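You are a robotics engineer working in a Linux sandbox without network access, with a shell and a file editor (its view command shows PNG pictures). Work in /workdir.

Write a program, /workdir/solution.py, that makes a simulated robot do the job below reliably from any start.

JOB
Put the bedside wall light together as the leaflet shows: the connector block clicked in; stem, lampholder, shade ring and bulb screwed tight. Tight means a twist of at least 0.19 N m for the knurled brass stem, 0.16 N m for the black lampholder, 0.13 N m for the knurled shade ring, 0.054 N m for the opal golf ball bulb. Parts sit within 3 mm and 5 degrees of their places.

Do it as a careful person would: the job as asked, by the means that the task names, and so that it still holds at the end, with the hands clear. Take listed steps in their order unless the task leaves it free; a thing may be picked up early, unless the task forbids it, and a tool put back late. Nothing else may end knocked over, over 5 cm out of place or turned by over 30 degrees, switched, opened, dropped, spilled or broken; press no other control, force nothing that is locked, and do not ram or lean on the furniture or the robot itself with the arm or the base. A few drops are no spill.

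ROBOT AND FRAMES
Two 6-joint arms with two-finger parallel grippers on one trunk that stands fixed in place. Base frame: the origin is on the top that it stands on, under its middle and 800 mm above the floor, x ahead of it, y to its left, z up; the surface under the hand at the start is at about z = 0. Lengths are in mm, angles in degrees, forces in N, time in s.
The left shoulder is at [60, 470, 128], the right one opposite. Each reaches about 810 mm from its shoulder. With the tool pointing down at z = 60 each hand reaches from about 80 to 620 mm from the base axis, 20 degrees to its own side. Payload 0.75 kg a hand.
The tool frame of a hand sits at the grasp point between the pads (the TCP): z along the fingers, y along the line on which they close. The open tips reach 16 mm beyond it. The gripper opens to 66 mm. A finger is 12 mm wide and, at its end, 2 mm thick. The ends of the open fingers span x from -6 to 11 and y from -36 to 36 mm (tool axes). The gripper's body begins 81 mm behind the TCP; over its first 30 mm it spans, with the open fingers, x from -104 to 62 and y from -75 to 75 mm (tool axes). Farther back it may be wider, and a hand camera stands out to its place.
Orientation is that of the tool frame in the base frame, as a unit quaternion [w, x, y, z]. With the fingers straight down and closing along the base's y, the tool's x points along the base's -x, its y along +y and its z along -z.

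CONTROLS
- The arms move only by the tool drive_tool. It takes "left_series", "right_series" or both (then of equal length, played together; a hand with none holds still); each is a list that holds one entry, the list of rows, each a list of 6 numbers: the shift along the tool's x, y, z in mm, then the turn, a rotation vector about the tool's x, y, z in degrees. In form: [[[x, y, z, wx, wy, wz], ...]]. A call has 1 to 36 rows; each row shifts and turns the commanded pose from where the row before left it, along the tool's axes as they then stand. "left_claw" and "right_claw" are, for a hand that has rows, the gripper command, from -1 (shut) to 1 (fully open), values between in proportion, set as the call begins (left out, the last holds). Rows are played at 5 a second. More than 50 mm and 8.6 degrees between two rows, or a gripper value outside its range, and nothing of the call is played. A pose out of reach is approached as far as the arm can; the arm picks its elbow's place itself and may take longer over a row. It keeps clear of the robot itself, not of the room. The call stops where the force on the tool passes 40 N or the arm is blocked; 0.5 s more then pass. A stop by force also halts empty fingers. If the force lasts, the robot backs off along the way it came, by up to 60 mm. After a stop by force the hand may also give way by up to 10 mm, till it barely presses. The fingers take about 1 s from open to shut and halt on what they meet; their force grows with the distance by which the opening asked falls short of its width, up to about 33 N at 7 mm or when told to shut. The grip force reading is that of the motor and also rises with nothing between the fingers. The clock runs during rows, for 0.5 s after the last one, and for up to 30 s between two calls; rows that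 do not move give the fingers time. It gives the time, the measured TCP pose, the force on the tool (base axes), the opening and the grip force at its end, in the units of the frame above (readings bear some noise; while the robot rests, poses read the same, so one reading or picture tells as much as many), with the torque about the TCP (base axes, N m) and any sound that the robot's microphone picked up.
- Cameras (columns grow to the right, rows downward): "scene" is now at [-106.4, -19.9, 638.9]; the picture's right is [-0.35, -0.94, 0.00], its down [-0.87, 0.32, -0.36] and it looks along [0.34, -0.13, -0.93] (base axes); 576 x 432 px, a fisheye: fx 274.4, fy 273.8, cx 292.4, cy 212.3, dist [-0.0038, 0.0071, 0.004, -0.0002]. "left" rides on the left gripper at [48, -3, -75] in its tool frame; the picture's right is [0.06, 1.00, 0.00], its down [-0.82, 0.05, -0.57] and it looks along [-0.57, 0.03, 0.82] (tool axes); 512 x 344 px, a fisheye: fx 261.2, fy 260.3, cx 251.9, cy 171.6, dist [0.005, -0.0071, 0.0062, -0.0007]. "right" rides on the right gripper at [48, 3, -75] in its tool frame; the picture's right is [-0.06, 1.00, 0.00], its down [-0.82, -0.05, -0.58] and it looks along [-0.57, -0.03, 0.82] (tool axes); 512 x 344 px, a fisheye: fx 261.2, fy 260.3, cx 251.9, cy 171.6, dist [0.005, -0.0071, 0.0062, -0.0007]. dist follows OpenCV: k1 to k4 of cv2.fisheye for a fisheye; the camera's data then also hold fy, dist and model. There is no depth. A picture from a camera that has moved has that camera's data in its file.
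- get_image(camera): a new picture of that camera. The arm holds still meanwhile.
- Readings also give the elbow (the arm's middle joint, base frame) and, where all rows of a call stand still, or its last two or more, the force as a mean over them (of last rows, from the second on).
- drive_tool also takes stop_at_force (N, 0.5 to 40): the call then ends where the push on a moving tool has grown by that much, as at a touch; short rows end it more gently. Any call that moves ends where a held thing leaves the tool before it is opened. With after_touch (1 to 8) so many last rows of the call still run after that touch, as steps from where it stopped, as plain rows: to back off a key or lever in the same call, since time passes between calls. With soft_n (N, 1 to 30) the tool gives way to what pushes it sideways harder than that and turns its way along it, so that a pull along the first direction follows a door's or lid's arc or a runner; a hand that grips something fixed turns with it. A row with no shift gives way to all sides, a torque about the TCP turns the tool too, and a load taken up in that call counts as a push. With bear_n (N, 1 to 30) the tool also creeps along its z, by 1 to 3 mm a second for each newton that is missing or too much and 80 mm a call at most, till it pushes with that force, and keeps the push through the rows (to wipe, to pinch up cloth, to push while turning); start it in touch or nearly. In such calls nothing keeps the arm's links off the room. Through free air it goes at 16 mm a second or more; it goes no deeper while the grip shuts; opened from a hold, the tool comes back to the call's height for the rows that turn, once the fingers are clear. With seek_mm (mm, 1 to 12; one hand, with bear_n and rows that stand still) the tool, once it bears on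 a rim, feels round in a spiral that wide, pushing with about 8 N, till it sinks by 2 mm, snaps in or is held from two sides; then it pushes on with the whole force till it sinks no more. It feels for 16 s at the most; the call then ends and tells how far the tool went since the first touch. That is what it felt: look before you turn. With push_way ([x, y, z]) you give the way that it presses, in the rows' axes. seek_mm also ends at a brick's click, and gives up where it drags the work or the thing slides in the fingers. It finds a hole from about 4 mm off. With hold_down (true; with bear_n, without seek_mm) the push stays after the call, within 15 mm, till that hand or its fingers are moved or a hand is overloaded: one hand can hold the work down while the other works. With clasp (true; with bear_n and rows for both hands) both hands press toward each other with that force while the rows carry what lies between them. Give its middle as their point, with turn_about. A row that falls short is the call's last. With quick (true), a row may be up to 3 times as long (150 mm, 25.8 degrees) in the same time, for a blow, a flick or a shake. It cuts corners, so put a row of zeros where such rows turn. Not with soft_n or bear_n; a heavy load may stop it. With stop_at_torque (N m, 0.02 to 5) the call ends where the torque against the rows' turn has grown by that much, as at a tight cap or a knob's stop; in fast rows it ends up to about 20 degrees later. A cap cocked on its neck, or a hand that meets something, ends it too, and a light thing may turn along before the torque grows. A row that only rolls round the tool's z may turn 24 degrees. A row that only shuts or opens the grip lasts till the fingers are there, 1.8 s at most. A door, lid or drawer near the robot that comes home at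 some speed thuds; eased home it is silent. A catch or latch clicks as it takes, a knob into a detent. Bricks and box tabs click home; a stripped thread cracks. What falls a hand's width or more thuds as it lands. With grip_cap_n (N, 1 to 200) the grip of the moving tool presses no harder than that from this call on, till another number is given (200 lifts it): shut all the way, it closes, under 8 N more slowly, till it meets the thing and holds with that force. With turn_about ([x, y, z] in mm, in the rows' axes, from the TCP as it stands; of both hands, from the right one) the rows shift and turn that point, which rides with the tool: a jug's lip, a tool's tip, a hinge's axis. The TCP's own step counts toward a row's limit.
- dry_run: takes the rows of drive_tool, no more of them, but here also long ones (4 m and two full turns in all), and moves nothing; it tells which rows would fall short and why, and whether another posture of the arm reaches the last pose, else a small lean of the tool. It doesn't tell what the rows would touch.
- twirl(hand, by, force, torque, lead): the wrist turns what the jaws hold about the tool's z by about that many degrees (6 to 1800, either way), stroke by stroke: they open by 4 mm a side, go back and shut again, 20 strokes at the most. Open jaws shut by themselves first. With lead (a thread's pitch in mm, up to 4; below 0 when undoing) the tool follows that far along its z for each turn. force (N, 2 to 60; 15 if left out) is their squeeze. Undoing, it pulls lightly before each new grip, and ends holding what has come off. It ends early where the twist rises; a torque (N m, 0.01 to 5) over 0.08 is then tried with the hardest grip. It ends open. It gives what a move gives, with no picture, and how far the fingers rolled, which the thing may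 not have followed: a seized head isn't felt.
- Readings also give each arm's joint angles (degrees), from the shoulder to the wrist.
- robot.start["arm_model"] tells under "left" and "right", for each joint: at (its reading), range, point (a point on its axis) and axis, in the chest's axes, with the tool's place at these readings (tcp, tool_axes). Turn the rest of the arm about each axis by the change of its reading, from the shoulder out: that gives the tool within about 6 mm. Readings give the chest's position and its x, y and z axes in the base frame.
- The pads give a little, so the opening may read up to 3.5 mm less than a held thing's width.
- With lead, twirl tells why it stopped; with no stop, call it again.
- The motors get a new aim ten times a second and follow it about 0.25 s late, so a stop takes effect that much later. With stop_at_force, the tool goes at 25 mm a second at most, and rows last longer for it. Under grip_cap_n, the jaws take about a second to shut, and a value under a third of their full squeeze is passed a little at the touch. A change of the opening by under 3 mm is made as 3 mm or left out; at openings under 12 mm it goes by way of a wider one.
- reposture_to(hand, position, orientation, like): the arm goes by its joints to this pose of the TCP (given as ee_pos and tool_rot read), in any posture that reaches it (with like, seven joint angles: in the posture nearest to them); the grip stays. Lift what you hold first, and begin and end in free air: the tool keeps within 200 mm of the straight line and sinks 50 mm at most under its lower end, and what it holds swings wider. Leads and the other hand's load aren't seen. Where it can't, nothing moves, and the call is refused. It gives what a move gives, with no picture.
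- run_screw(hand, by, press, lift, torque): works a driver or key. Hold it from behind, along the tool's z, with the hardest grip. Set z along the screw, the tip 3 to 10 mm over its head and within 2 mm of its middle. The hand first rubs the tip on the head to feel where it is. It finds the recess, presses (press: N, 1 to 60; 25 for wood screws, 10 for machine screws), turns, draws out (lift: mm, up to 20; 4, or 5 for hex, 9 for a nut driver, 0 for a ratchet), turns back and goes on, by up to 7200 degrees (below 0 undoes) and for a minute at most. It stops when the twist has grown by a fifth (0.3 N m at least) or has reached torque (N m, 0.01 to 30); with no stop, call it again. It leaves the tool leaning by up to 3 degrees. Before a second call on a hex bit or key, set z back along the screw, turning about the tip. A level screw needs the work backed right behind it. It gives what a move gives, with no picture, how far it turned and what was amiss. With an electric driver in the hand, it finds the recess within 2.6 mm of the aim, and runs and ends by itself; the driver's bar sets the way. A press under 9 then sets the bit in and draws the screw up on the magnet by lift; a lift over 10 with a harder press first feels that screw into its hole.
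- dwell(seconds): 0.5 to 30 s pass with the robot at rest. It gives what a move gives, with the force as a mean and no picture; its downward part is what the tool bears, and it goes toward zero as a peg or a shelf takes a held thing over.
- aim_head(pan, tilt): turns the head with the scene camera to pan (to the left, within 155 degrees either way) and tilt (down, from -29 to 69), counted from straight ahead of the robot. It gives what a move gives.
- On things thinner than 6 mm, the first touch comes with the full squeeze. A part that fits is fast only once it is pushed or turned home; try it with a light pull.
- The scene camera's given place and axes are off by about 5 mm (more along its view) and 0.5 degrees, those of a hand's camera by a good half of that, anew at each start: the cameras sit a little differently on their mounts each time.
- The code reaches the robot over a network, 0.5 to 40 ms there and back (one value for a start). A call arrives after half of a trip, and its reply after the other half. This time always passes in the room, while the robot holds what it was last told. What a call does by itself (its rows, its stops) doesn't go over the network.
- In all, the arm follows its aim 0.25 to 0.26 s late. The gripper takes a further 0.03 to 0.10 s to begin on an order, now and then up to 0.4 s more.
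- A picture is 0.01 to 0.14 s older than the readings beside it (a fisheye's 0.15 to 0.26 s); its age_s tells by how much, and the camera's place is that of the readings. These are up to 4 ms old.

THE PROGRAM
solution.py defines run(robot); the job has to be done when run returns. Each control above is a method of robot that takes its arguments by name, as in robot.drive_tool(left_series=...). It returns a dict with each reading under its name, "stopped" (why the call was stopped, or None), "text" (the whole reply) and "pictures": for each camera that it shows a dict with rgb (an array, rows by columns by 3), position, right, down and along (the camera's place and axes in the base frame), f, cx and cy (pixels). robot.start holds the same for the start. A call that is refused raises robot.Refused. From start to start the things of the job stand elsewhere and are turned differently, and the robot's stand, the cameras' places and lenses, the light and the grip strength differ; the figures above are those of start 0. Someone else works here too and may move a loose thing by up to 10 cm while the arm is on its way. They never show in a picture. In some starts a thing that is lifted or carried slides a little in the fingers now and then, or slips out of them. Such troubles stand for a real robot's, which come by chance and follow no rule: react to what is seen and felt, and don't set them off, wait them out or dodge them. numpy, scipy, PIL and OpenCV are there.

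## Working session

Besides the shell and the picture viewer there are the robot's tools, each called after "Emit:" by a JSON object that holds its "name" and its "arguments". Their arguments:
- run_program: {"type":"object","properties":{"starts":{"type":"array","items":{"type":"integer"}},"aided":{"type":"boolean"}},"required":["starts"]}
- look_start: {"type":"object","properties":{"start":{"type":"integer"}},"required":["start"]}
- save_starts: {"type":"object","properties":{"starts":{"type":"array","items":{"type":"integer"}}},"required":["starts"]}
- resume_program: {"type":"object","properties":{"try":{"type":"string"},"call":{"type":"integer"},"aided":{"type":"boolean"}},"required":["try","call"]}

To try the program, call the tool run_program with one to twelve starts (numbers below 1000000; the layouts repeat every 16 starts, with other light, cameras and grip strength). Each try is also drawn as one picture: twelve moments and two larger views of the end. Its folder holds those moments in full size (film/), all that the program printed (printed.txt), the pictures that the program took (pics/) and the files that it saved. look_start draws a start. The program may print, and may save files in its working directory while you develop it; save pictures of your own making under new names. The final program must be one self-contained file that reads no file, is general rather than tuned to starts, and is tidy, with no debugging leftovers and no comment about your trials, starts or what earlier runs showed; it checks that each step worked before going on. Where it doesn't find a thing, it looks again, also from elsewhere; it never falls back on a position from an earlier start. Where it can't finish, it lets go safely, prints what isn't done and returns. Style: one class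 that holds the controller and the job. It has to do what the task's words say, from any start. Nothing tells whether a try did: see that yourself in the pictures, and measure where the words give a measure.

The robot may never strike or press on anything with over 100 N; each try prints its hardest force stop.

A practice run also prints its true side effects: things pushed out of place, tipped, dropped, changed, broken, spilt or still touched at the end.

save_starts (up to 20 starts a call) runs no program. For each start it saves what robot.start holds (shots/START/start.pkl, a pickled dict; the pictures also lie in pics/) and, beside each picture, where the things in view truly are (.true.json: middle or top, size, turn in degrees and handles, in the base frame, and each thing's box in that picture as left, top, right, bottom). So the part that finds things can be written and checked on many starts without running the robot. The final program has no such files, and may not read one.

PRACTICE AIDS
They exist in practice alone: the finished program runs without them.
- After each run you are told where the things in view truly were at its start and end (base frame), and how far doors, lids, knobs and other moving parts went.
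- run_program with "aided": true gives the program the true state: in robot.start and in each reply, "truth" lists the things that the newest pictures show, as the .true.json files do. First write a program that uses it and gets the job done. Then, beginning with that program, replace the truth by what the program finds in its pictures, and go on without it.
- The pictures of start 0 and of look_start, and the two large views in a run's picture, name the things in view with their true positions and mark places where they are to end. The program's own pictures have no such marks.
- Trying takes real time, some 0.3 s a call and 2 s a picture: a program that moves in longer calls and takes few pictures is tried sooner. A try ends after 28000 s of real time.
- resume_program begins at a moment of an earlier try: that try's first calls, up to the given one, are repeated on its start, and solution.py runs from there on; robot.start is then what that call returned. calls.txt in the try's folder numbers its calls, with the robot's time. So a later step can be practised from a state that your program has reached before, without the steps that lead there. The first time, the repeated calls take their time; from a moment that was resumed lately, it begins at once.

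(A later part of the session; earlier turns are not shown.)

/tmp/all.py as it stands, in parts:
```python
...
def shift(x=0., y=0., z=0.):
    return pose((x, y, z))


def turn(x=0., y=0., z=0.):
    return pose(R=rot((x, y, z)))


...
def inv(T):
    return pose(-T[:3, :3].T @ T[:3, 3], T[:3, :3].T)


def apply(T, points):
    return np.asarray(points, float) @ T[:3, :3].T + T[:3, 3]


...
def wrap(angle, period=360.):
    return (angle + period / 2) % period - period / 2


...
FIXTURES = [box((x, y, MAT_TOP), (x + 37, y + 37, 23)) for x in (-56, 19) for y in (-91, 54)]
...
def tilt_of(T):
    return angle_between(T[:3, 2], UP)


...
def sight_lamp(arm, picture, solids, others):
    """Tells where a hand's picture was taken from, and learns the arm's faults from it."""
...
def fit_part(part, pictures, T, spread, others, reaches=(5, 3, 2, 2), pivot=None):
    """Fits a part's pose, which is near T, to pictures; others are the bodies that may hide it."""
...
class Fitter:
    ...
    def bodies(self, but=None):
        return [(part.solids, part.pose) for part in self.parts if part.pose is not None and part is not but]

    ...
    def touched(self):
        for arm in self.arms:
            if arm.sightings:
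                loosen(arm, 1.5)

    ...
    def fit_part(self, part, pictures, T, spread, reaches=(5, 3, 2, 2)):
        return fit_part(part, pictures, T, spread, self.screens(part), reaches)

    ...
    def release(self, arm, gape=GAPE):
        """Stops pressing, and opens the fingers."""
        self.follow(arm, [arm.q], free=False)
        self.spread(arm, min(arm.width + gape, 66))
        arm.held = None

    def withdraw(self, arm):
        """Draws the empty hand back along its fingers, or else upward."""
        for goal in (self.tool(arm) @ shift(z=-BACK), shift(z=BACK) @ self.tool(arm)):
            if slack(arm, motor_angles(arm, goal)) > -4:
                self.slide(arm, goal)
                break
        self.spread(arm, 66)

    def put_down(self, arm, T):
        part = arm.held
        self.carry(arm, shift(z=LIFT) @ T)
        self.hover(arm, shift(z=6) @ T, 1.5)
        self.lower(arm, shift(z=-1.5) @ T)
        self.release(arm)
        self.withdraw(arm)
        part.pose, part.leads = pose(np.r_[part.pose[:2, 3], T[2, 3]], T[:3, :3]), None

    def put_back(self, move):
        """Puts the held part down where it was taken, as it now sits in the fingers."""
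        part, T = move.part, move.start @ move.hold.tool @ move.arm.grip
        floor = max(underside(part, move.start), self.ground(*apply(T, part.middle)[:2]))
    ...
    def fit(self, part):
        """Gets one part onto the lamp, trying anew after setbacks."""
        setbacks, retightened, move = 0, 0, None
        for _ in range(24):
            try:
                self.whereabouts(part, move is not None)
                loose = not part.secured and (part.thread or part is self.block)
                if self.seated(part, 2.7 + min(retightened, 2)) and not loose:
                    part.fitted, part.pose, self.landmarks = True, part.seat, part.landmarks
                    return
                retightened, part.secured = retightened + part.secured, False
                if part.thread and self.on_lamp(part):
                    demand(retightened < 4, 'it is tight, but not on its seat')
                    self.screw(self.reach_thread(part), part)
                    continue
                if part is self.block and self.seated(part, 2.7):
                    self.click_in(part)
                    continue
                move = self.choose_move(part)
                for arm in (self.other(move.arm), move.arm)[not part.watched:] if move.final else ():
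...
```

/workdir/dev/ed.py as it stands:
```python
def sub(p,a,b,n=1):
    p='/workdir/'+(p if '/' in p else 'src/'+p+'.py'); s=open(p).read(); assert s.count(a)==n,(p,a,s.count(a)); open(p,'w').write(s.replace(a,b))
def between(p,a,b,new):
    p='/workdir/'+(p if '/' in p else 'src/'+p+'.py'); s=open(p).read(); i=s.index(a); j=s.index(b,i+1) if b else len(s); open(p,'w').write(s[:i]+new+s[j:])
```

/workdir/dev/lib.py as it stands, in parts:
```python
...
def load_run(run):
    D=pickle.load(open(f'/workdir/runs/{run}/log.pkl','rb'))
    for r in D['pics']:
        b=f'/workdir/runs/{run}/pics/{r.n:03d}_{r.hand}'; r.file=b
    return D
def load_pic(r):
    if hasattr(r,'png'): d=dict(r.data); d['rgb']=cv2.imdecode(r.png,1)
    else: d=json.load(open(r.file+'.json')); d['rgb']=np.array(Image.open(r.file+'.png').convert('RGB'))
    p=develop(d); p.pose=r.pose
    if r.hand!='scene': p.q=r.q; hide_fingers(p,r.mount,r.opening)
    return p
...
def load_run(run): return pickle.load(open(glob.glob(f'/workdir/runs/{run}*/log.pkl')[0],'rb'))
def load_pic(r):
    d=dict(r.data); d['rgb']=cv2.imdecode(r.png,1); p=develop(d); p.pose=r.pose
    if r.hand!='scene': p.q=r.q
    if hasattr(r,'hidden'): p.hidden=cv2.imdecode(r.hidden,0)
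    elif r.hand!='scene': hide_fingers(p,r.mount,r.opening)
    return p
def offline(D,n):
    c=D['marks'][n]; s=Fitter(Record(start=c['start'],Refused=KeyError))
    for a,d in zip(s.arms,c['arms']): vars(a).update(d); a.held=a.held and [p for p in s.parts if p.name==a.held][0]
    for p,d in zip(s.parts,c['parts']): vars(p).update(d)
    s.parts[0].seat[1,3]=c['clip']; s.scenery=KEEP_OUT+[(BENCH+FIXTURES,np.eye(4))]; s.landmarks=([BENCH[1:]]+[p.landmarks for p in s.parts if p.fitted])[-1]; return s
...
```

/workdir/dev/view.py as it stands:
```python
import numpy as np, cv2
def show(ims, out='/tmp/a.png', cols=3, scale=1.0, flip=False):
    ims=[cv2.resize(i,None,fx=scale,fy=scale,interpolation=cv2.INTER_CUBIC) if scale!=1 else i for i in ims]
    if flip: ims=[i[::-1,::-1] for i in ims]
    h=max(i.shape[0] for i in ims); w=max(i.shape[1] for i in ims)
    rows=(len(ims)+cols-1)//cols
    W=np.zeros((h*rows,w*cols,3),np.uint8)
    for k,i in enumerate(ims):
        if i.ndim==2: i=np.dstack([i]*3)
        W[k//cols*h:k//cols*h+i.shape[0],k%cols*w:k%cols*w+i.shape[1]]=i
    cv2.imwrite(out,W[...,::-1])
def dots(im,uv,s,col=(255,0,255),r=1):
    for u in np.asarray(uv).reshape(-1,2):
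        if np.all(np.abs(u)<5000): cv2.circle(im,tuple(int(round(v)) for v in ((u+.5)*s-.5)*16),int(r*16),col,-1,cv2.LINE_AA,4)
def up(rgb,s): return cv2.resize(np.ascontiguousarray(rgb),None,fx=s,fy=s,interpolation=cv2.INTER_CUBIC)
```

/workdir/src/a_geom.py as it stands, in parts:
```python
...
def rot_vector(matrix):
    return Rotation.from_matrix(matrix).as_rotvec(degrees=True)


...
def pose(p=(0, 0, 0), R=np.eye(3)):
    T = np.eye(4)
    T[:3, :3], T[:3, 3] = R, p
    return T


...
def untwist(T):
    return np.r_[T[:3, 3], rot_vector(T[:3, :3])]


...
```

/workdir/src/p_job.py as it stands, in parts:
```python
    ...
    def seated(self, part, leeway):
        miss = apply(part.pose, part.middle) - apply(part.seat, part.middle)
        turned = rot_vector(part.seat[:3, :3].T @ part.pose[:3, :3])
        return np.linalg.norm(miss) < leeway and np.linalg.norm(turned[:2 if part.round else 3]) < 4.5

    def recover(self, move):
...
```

View /tmp/v.png

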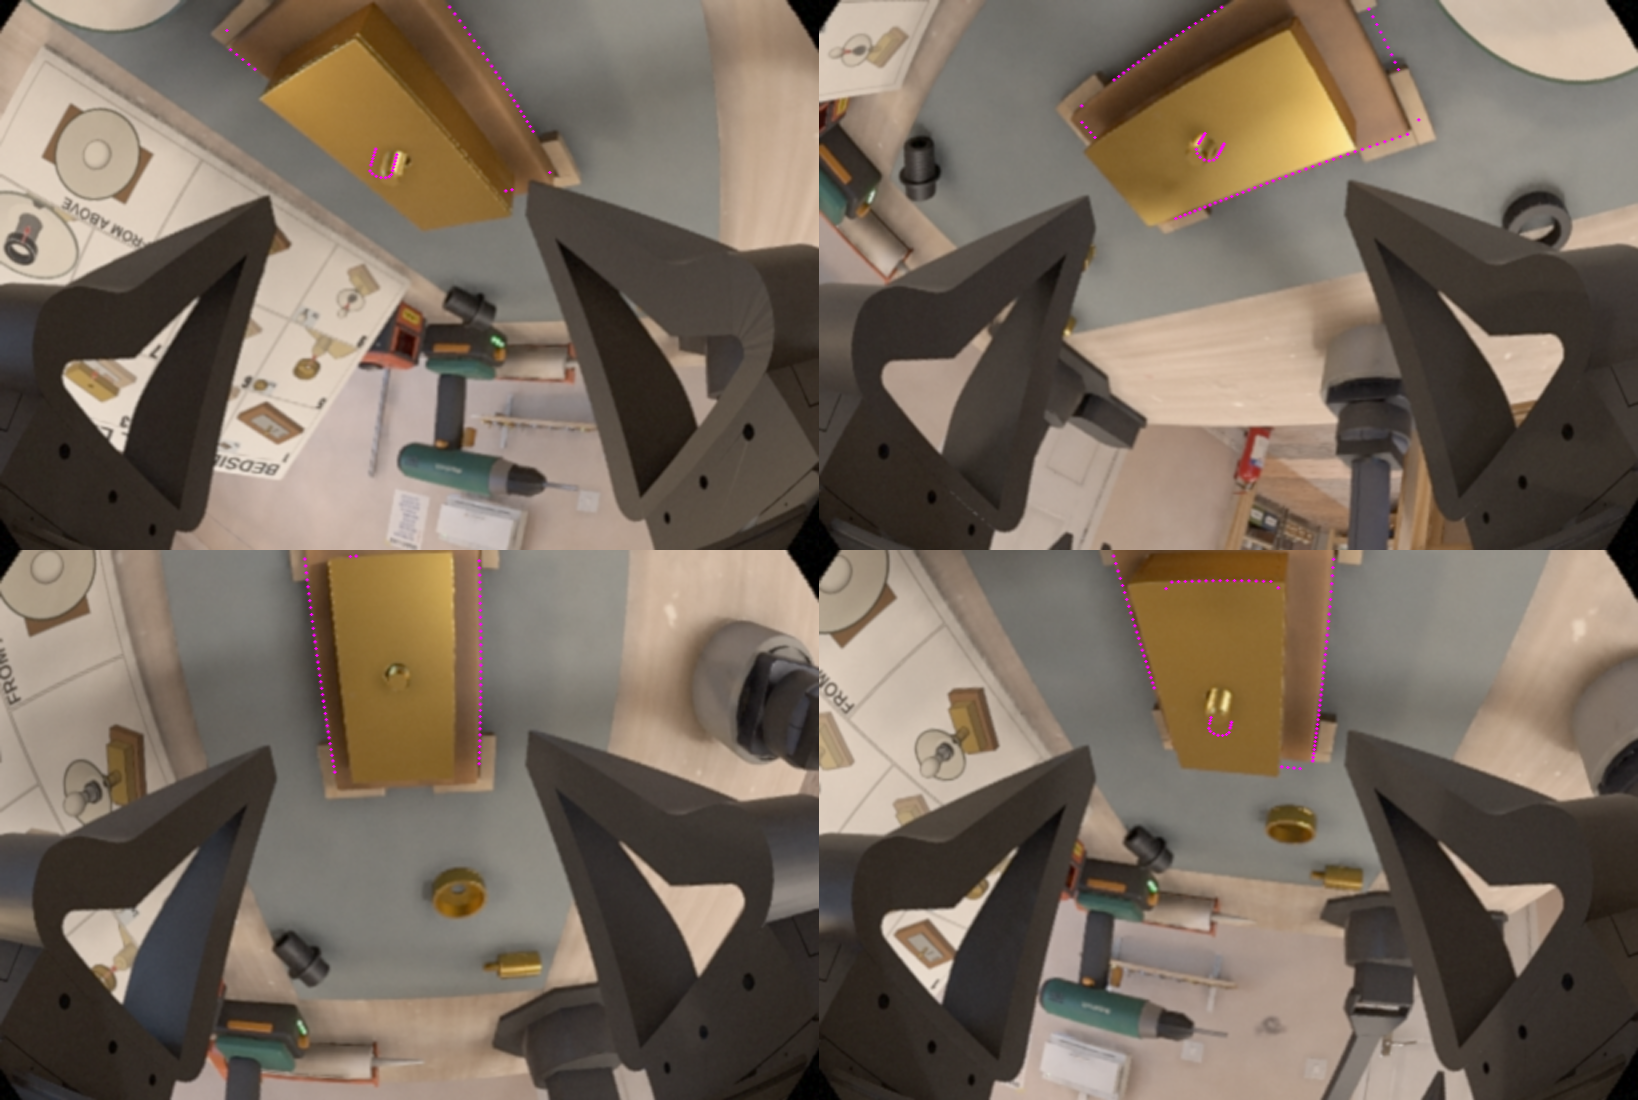

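```bash
cd /workdir && python3 - <<'E'
exec(open('/workdir/dev/ed.py').read())
sub('p_job','''            self.release(arm)
            self.withdraw(arm)
        self.touched()

    def inspect''','''            self.release(arm)
            self.withdraw(arm)
        if part is self.cover and self.seated(part, 3):
            part.pose, self.landmarks = part.seat, part.landmarks
        self.touched()

    def inspect''')
sub('p_job','''        setbacks, retightened, move = 0, 0, None
''','''        setbacks, retightened, move, landmarks = 0, 0, None, self.landmarks
''')
sub('p_job','''                retightened, part.secured = retightened + part.secured, False
''','''                retightened, part.secured, self.landmarks = retightened + part.secured, False, landmarks
''')
E
cat > /tmp/t.py <<'E'
exec(open('/workdir/dev/lib.py').read())
import copy
half=int(sys.argv[1])
for f in sorted(glob.glob('/workdir/runs/0[34]*/log.pkl'))[half::2]:
    run=f.split('/')[-2]
    if run<'031': continue
    D=load_run(run); ms=[n for n,m in D['marks'].items() if m['tag']=='inspect brass cover']
    if not ms: continue
    n=ms[0]; rs=[r for r in D['pics'] if r.n>n and r.hand!='scene'][:2]; out=[]
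    for new in (0,1):
        s=offline(dict(marks=copy.deepcopy({n:D['marks'][n]})),n); c=s.cover
        seated=s.seated(c,3)
        if new and seated: c.pose,s.landmarks=c.seat,c.landmarks
        ps=[]; sg=[]
        for r in rs:
            p=load_pic(r); arm=s.arms[r.hand=='right']; p.arm=arm
            sight_lamp(arm,p,s.landmarks,s.bodies()+[(FIXTURES,np.eye(4))]); ps.append(p); sg.append(int(arm.sighted))
        fit=s.fit_part(c,ps,c.seat,(2,2,3,4,4,4))
        T=rs[-1].truth; pt=T['oak wall light pattress']; B=shift(*pt['centre'][:2])@turn(z=wrap(pt['yaw']+90,180))
        e=apply(fit.pose,c.middle)-apply(inv(B),T['brass wall light cover']['centre'])
        out.append('%s %s at %s err %s t%.1f %.2f'%('new' if new else 'old',sg,(apply(fit.pose,c.middle)-apply(c.seat,c.middle)).round(1),e.round(1),tilt_of(fit.pose),fit.share))
    print(run,seated,' | '.join(out),flush=True)
E
(python3 /tmp/t.py 0 > /tmp/h0.txt 2>&1 & python3 /tmp/t.py 1 > /tmp/h1.txt 2>&1; wait); sort /tmp/h0.txt /tmp/h1.txt | sed -E 's/ +/ /g; s/\[ /[/g'
```

```text
031_start29 False old [1, 1] at [-0.7 -0.6 0.8] err [0.3 0.4 0.8] t0.8 0.83 | new [1, 1] at [-0.7 -0.6 0.8] err [0.3 0.4 0.8] t0.8 0.83
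031_start33 False old [1, 1] at [0.3 -0.5 0.7] err [-0.7 0.5 0.7] t0.5 0.85 | new [1, 1] at [0.3 -0.5 0.7] err [-0.7 0.5 0.7] t0.5 0.85
031_start34 True old [1, 1] at [0.5 0.8 0.8] err [-0.5 -0.2 0.8] t1.3 0.79 | new [1, 1] at [0.4 0. 0.1] err [-0.6 -1. 0.1] t1.3 0.78
031_start36 False old [0, 0] at [0.5 -0.1 0.4] err [0.5 -0.1 0.4] t0.3 0.83 | new [0, 0] at [0.5 -0.1 0.4] err [0.5 -0.1 0.4] t0.3 0.83
031_start37 False old [1, 1] at [0.2 -0.8 0.7] err [-0.8 0.2 0.7] t0.7 0.86 | new [1, 1] at [0.2 -0.8 0.7] err [-0.8 0.2 0.7] t0.7 0.86
031_start39 False old [0, 1] at [-0.6 0.8 0.3] err [-0.6 0.8 0.3] t0.5 0.81 | new [0, 1] at [-0.6 0.8 0.3] err [-0.6 0.8 0.3] t0.5 0.81
031_start40 False old [1, 1] at [-0.5 -0.9 0.6] err [-0.5 0.1 0.6] t0.3 0.85 | new [1, 1] at [-0.5 -0.9 0.6] err [-0.5 0.1 0.6] t0.3 0.85
031_start41 False old [1, 1] at [0.5 -0.6 0.6] err [-0.5 0.4 0.6] t0.2 0.84 | new [1, 1] at [0.5 -0.6 0.6] err [-0.5 0.4 0.6] t0.2 0.84
033_start36 False old [0, 0] at [-0.9 1.7 0.4] err [-0.9 0.7 0.4] t0.3 0.83 | new [0, 0] at [-0.9 1.7 0.4] err [-0.9 0.7 0.4] t0.3 0.83
037_start100 False old [0, 0] at [0.7 0.3 0.7] err [-0.3 1.3 0.7] t0.5 0.82 | new [0, 0] at [0.7 0.3 0.7] err [-0.3 1.3 0.7] t0.5 0.82
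037_start101 False old [1, 1] at [-0.5 -0.1 0.7] err [-0.5 -0.1 0.7] t0.5 0.85 | new [1, 1] at [-0.5 -0.1 0.7] err [-0.5 -0.1 0.7] t0.5 0.85
037_start102 False old [1, 1] at [-0. -0.1 0. ] err [-0. 0.9 0. ] t1.2 0.80 | new [1, 1] at [-0. -0.1 0. ] err [-0. 0.9 0. ] t1.2 0.80
037_start103 False old [0, 1] at [-0.2 -0.1 0.4] err [-0.2 0.9 0.4] t0.4 0.83 | new [0, 1] at [-0.2 -0.1 0.4] err [-0.2 0.9 0.4] t0.4 0.83
037_start104 False old [1, 1] at [-0.2 -0.7 0.4] err [-0.2 -0.7 0.4] t0.1 0.82 | new [1, 1] at [-0.2 -0.7 0.4] err [-0.2 -0.7 0.4] t0.1 0.82
037_start105 False old [1, 1] at [0.5 0.9 0.6] err [-0.5 -0.1 0.6] t0.4 0.84 | new [1, 1] at [0.5 0.9 0.6] err [-0.5 -0.1 0.6] t0.4 0.84
037_start96 False old [0, 1] at [0.8 -0.1 0.4] err [-0.2 0.9 0.4] t0.4 0.84 | new [0, 1] at [0.8 -0.1 0.4] err [-0.2 0.9 0.4] t0.4 0.84
037_start97 False old [1, 1] at [0.1 0.4 0.2] err [0.1 -0.6 0.2] t0.5 0.82 | new [1, 1] at [0.1 0.4 0.2] err [0.1 -0.6 0.2] t0.5 0.82
037_start98 True old [0, 1] at [-1. -0.8 0.2] err [0. 0.2 0.2] t0.6 0.78 | new [1, 1] at [-0.3 -0.4 0.3] err [0.7 0.6 0.3] t0.6 0.79
037_start99 False old [0, 1] at [0.8 -0.4 0.2] err [-0.2 0.6 0.2] t0.5 0.83 | new [0, 1] at [0.8 -0.4 0.2] err [-0.2 0.6 0.2] t0.5 0.83
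039_start106 True old [0, 1] at [0.4 -1.1 0.8] err [0.4 -0.1 0.8] t1.2 0.72 | new [1, 1] at [0.6 0. 0.6] err [0.6 1. 0.6] t1.2 0.75
039_start107 False old [1, 1] at [-0.9 -0. 0.6] err [0.1 -0. 0.6] t0.3 0.84 | new [1, 1] at [-0.9 -0. 0.6] err [0.1 -0. 0.6] t0.3 0.84
039_start108 False old [1, 1] at [-0.6 -0.3 0.6] err [0.4 0.7 0.6] t0.7 0.83 | new [1, 1] at [-0.6 -0.3 0.6] err [0.4 0.7 0.6] t0.7 0.83
039_start109 False old [1, 1] at [0.3 0.2 0.7] err [-0.7 0.2 0.7] t0.8 0.80 | new [1, 1] at [0.3 0.2 0.7] err [-0.7 0.2 0.7] t0.8 0.80
039_start110 False old [1, 1] at [0.7 0. 0.6] err [-0.3 1. 0.6] t0.1 0.84 | new [1, 1] at [0.7 0. 0.6] err [-0.3 1. 0.6] t0.1 0.84
039_start112 False old [0, 1] at [-0.6 1.6 -0.1] err [-0.6 0.6 -0.1] t0.3 0.81 | new [0, 1] at [-0.6 1.6 -0.1] err [-0.6 0.6 -0.1] t0.3 0.81
039_start113 True old [0, 1] at [0.6 -2.1 0.1] err [-0.4 -1.1 0.1] t0.5 0.82 | new [1, 1] at [1.5 -0.3 -0.1] err [0.5 0.7 -0.1] t0.4 0.83
039_start114 True old [1, 1] at [-0.7 1.1 0.8] err [0.3 0.1 0.8] t1.1 0.79 | new [1, 1] at [-0.7 0.7 0.9] err [0.3 -0.3 0.9] t1.3 0.80
039_start115 False old [0, 1] at [0.1 -0.5 -0. ] err [-0.9 0.5 -0. ] t0.6 0.83 | new [0, 1] at [0.1 -0.5 -0. ] err [-0.9 0.5 -0. ] t0.6 0.83
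039_start116 False old [0, 0] at [-1. 0.8 0.6] err [-0. 1.8 0.6] t0.6 0.83 | new [0, 0] at [-1. 0.8 0.6] err [-0. 1.8 0.6] t0.6 0.83
041_start117 False old [1, 1] at [0.4 -0.8 0.6] err [-0.6 0.2 0.6] t0.4 0.85 | new [1, 1] at [0.4 -0.8 0.6] err [-0.6 0.2 0.6] t0.4 0.85
041_start118 False old [0, 1] at [-0.1 -0.6 -0.1] err [-0.1 0.4 -0.1] t1.2 0.83 | new [0, 1] at [-0.1 -0.6 -0.1] err [-0.1 0.4 -0.1] t1.2 0.83
041_start119 False old [0, 1] at [0.7 -0.6 0.4] err [-0.3 -0.6 0.4] t0.4 0.82 | new [0, 1] at [0.7 -0.6 0.4] err [-0.3 -0.6 0.4] t0.4 0.82
041_start120 False old [1, 1] at [-0.1 -0.8 0.7] err [-0.1 0.2 0.7] t0.2 0.83 | new [1, 1] at [-0.1 -0.8 0.7] err [-0.1 0.2 0.7] t0.2 0.83
041_start121 False old [1, 1] at [-0.2 -0.7 0.6] err [-0.2 0.3 0.6] t0.6 0.85 | new [1, 1] at [-0.2 -0.7 0.6] err [-0.2 0.3 0.6] t0.6 0.85
041_start122 False old [1, 1] at [0.5 0.5 0.7] err [-0.5 0.5 0.7] t0.6 0.64 | new [1, 1] at [0.5 0.5 0.7] err [-0.5 0.5 0.7] t0.6 0.64
041_start123 False old [1, 1] at [-0.5 -0.1 0.7] err [-0.5 -0.1 0.7] t0.2 0.83 | new [1, 1] at [-0.5 -0.1 0.7] err [-0.5 -0.1 0.7] t0.2 0.83
041_start124 True old [1, 1] at [-1.2 6.3 0.8] err [-0.2 5.3 0.8] t0.7 0.73 | new [1, 1] at [-0.8 -0.3 0.7] err [0.2 -1.3 0.7] t0.8 0.73
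041_start125 False old [1, 1] at [0.4 -0.7 0.5] err [0.4 -0.7 0.5] t1.2 0.77 | new [1, 1] at [0.4 -0.7 0.5] err [0.4 -0.7 0.5] t1.2 0.77
```

```bash
cd /workdir && python3 - <<'E'
exec(open('/workdir/dev/ed.py').read())
sub('p_job','''        turned = rot_vector(part.seat[:3, :3].T @ part.pose[:3, :3])
        return np.linalg.norm(miss) < leeway and np.linalg.norm(turned[:2 if part.round else 3]) < 4.5
''','''        turned = tilt_of(part.pose) if part.round else \\
            min(np.linalg.norm(untwist(inv(part.seat @ spin) @ part.pose)[3:]) for spin in part.spins)
        return np.linalg.norm(miss) < leeway and turned < 4.5
''')
E
grep -n "def untwist" -A4 src/a_geom.py; (python3 /tmp/t.py 0 > /tmp/h0.txt 2>&1 & python3 /tmp/t.py 1 > /tmp/h1.txt 2>&1; wait); sort /tmp/h0.txt /tmp/h1.txt | sed -E 's/ +/ /g; s/\[ /[/g; s/old.*\| //'
```

```text
51:def untwist(T):
52-    return np.r_[T[:3, 3], rot_vector(T[:3, :3])]
53-
54-
55-def inv(T):
031_start29 True new [1, 1] at [-0.4 -0.1 0.6] err [0.6 0.9 0.6] t0.7 0.83
031_start33 False new [1, 1] at [0.3 -0.5 0.7] err [-0.7 0.5 0.7] t0.5 0.85
031_start34 True new [1, 1] at [0.4 0. 0.1] err [-0.6 -1. 0.1] t1.3 0.78
031_start36 True new [1, 1] at [0.2 -0. -0.1] err [0.2 -0. -0.1] t0.2 0.83
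031_start37 True new [1, 1] at [0.1 -0.1 0.2] err [-0.9 0.9 0.2] t0.8 0.86
031_start39 True new [1, 1] at [-0.3 0.3 0.3] err [-0.3 0.3 0.3] t0.3 0.81
031_start40 True new [1, 1] at [-0.3 -0.2 0.4] err [-0.3 0.8 0.4] t0.3 0.85
031_start41 True new [1, 1] at [0.1 -0.2 0.1] err [-0.9 0.8 0.1] t0.2 0.84
033_start36 True new [1, 1] at [-0.6 0.3 0.5] err [-0.6 -0.7 0.5] t0.3 0.83
037_start100 True new [1, 1] at [0.2 -0. 0. ] err [-0.8 1. 0. ] t0.4 0.82
037_start101 False new [1, 1] at [-0.5 -0.1 0.7] err [-0.5 -0.1 0.7] t0.5 0.85
037_start102 True new [1, 1] at [-0.1 -0.1 0.4] err [-0.1 0.9 0.4] t1.2 0.80
037_start103 True new [1, 1] at [-0.1 0. 0.2] err [-0.1 1. 0.2] t0.3 0.83
037_start104 True new [1, 1] at [-0.1 -0.3 0.2] err [-0.1 -0.3 0.2] t0.1 0.82
037_start105 True new [1, 1] at [0.1 0.1 0.1] err [-0.9 -0.9 0.1] t0.4 0.84
037_start96 True new [1, 1] at [0.4 -0.2 -0.2] err [-0.6 0.8 -0.2] t0.3 0.84
037_start97 True new [1, 1] at [-0.1 0.2 0.2] err [-0.1 -0.8 0.2] t0.4 0.82
037_start98 True new [1, 1] at [-0.3 -0.4 0.3] err [0.7 0.6 0.3] t0.6 0.79
037_start99 True new [1, 1] at [0.5 -0.3 -0.3] err [-0.5 0.7 -0.3] t0.3 0.83
039_start106 True new [1, 1] at [0.6 0. 0.6] err [0.6 1. 0.6] t1.2 0.75
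039_start107 True new [1, 1] at [-0.3 0.1 0.4] err [0.7 0.1 0.4] t0.3 0.84
039_start108 True new [1, 1] at [-0.4 -0.1 0.6] err [0.6 0.9 0.6] t0.6 0.83
039_start109 True new [1, 1] at [0.1 0.1 0.2] err [-0.9 0.1 0.2] t0.8 0.80
039_start110 True new [1, 1] at [0. -0.1 0.2] err [-1. 0.9 0.2] t0.3 0.86
039_start112 True new [1, 1] at [-0.2 0.3 0.2] err [-0.2 -0.7 0.2] t0.4 0.82
039_start113 True new [1, 1] at [1.5 -0.3 -0.1] err [0.5 0.7 -0.1] t0.4 0.83
039_start114 True new [1, 1] at [-0.7 0.7 0.9] err [0.3 -0.3 0.9] t1.3 0.80
039_start115 True new [1, 1] at [0. -0.1 0. ] err [-1. 0.9 0. ] t0.5 0.81
039_start116 True new [1, 1] at [-0.6 0.3 0.5] err [0.4 1.3 0.5] t0.5 0.84
041_start117 True new [1, 1] at [0.2 -0.2 0.1] err [-0.8 0.8 0.1] t0.5 0.85
041_start118 True new [0, 1] at [-0.1 0. 0.2] err [-0.1 1. 0.2] t1.0 0.82
041_start119 True new [1, 1] at [0.4 -0.3 -0.2] err [-0.6 -0.3 -0.2] t0.4 0.82
041_start120 True new [1, 1] at [-0.1 -0.2 0.2] err [-0.1 0.8 0.2] t0.2 0.83
041_start121 True new [1, 1] at [-0.1 -0.2 0.3] err [-0.1 0.8 0.3] t0.7 0.85
041_start122 True new [1, 1] at [0.1 0.1 0.2] err [-0.9 0.1 0.2] t0.7 0.64
041_start123 True new [1, 1] at [-0.3 -0. 0.4] err [-0.3 -0. 0.4] t0.2 0.84
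041_start124 True new [1, 1] at [-0.8 -0.3 0.7] err [0.2 -1.3 0.7] t0.8 0.73
041_start125 True new [1, 1] at [0.2 -0.2 0.1] err [0.2 -0.2 0.1] t1.2 0.77
```

```bash
cd /workdir && ls src && wc -l src/*.py && awk 'length>120' src/*.py | head && cat b.sh && grep -n "truth" src/*.py | head
```

```text
a_geom.py
b_vision.py
c_arm.py
d_shapes.py
e_room.py
f_sight.py
g_search.py
m_motion.py
n_look.py
o_handle.py
p_job.py
z_run.py
    85 src/a_geom.py
   284 src/b_vision.py
   197 src/c_arm.py
   167 src/d_shapes.py
    97 src/e_room.py
    65 src/f_sight.py
   209 src/g_search.py
   161 src/m_motion.py
   254 src/n_look.py
   206 src/o_handle.py
   268 src/p_job.py
     4 src/z_run.py
  1997 total
#!/bin/bash
# b.sh exp.py -> builds solution.py with the dev helpers and an experiment
cd /workdir; cat src/[a-y]_*.py dev/devbase.py "$@" > solution.py; python3 -m py_compile solution.py
```

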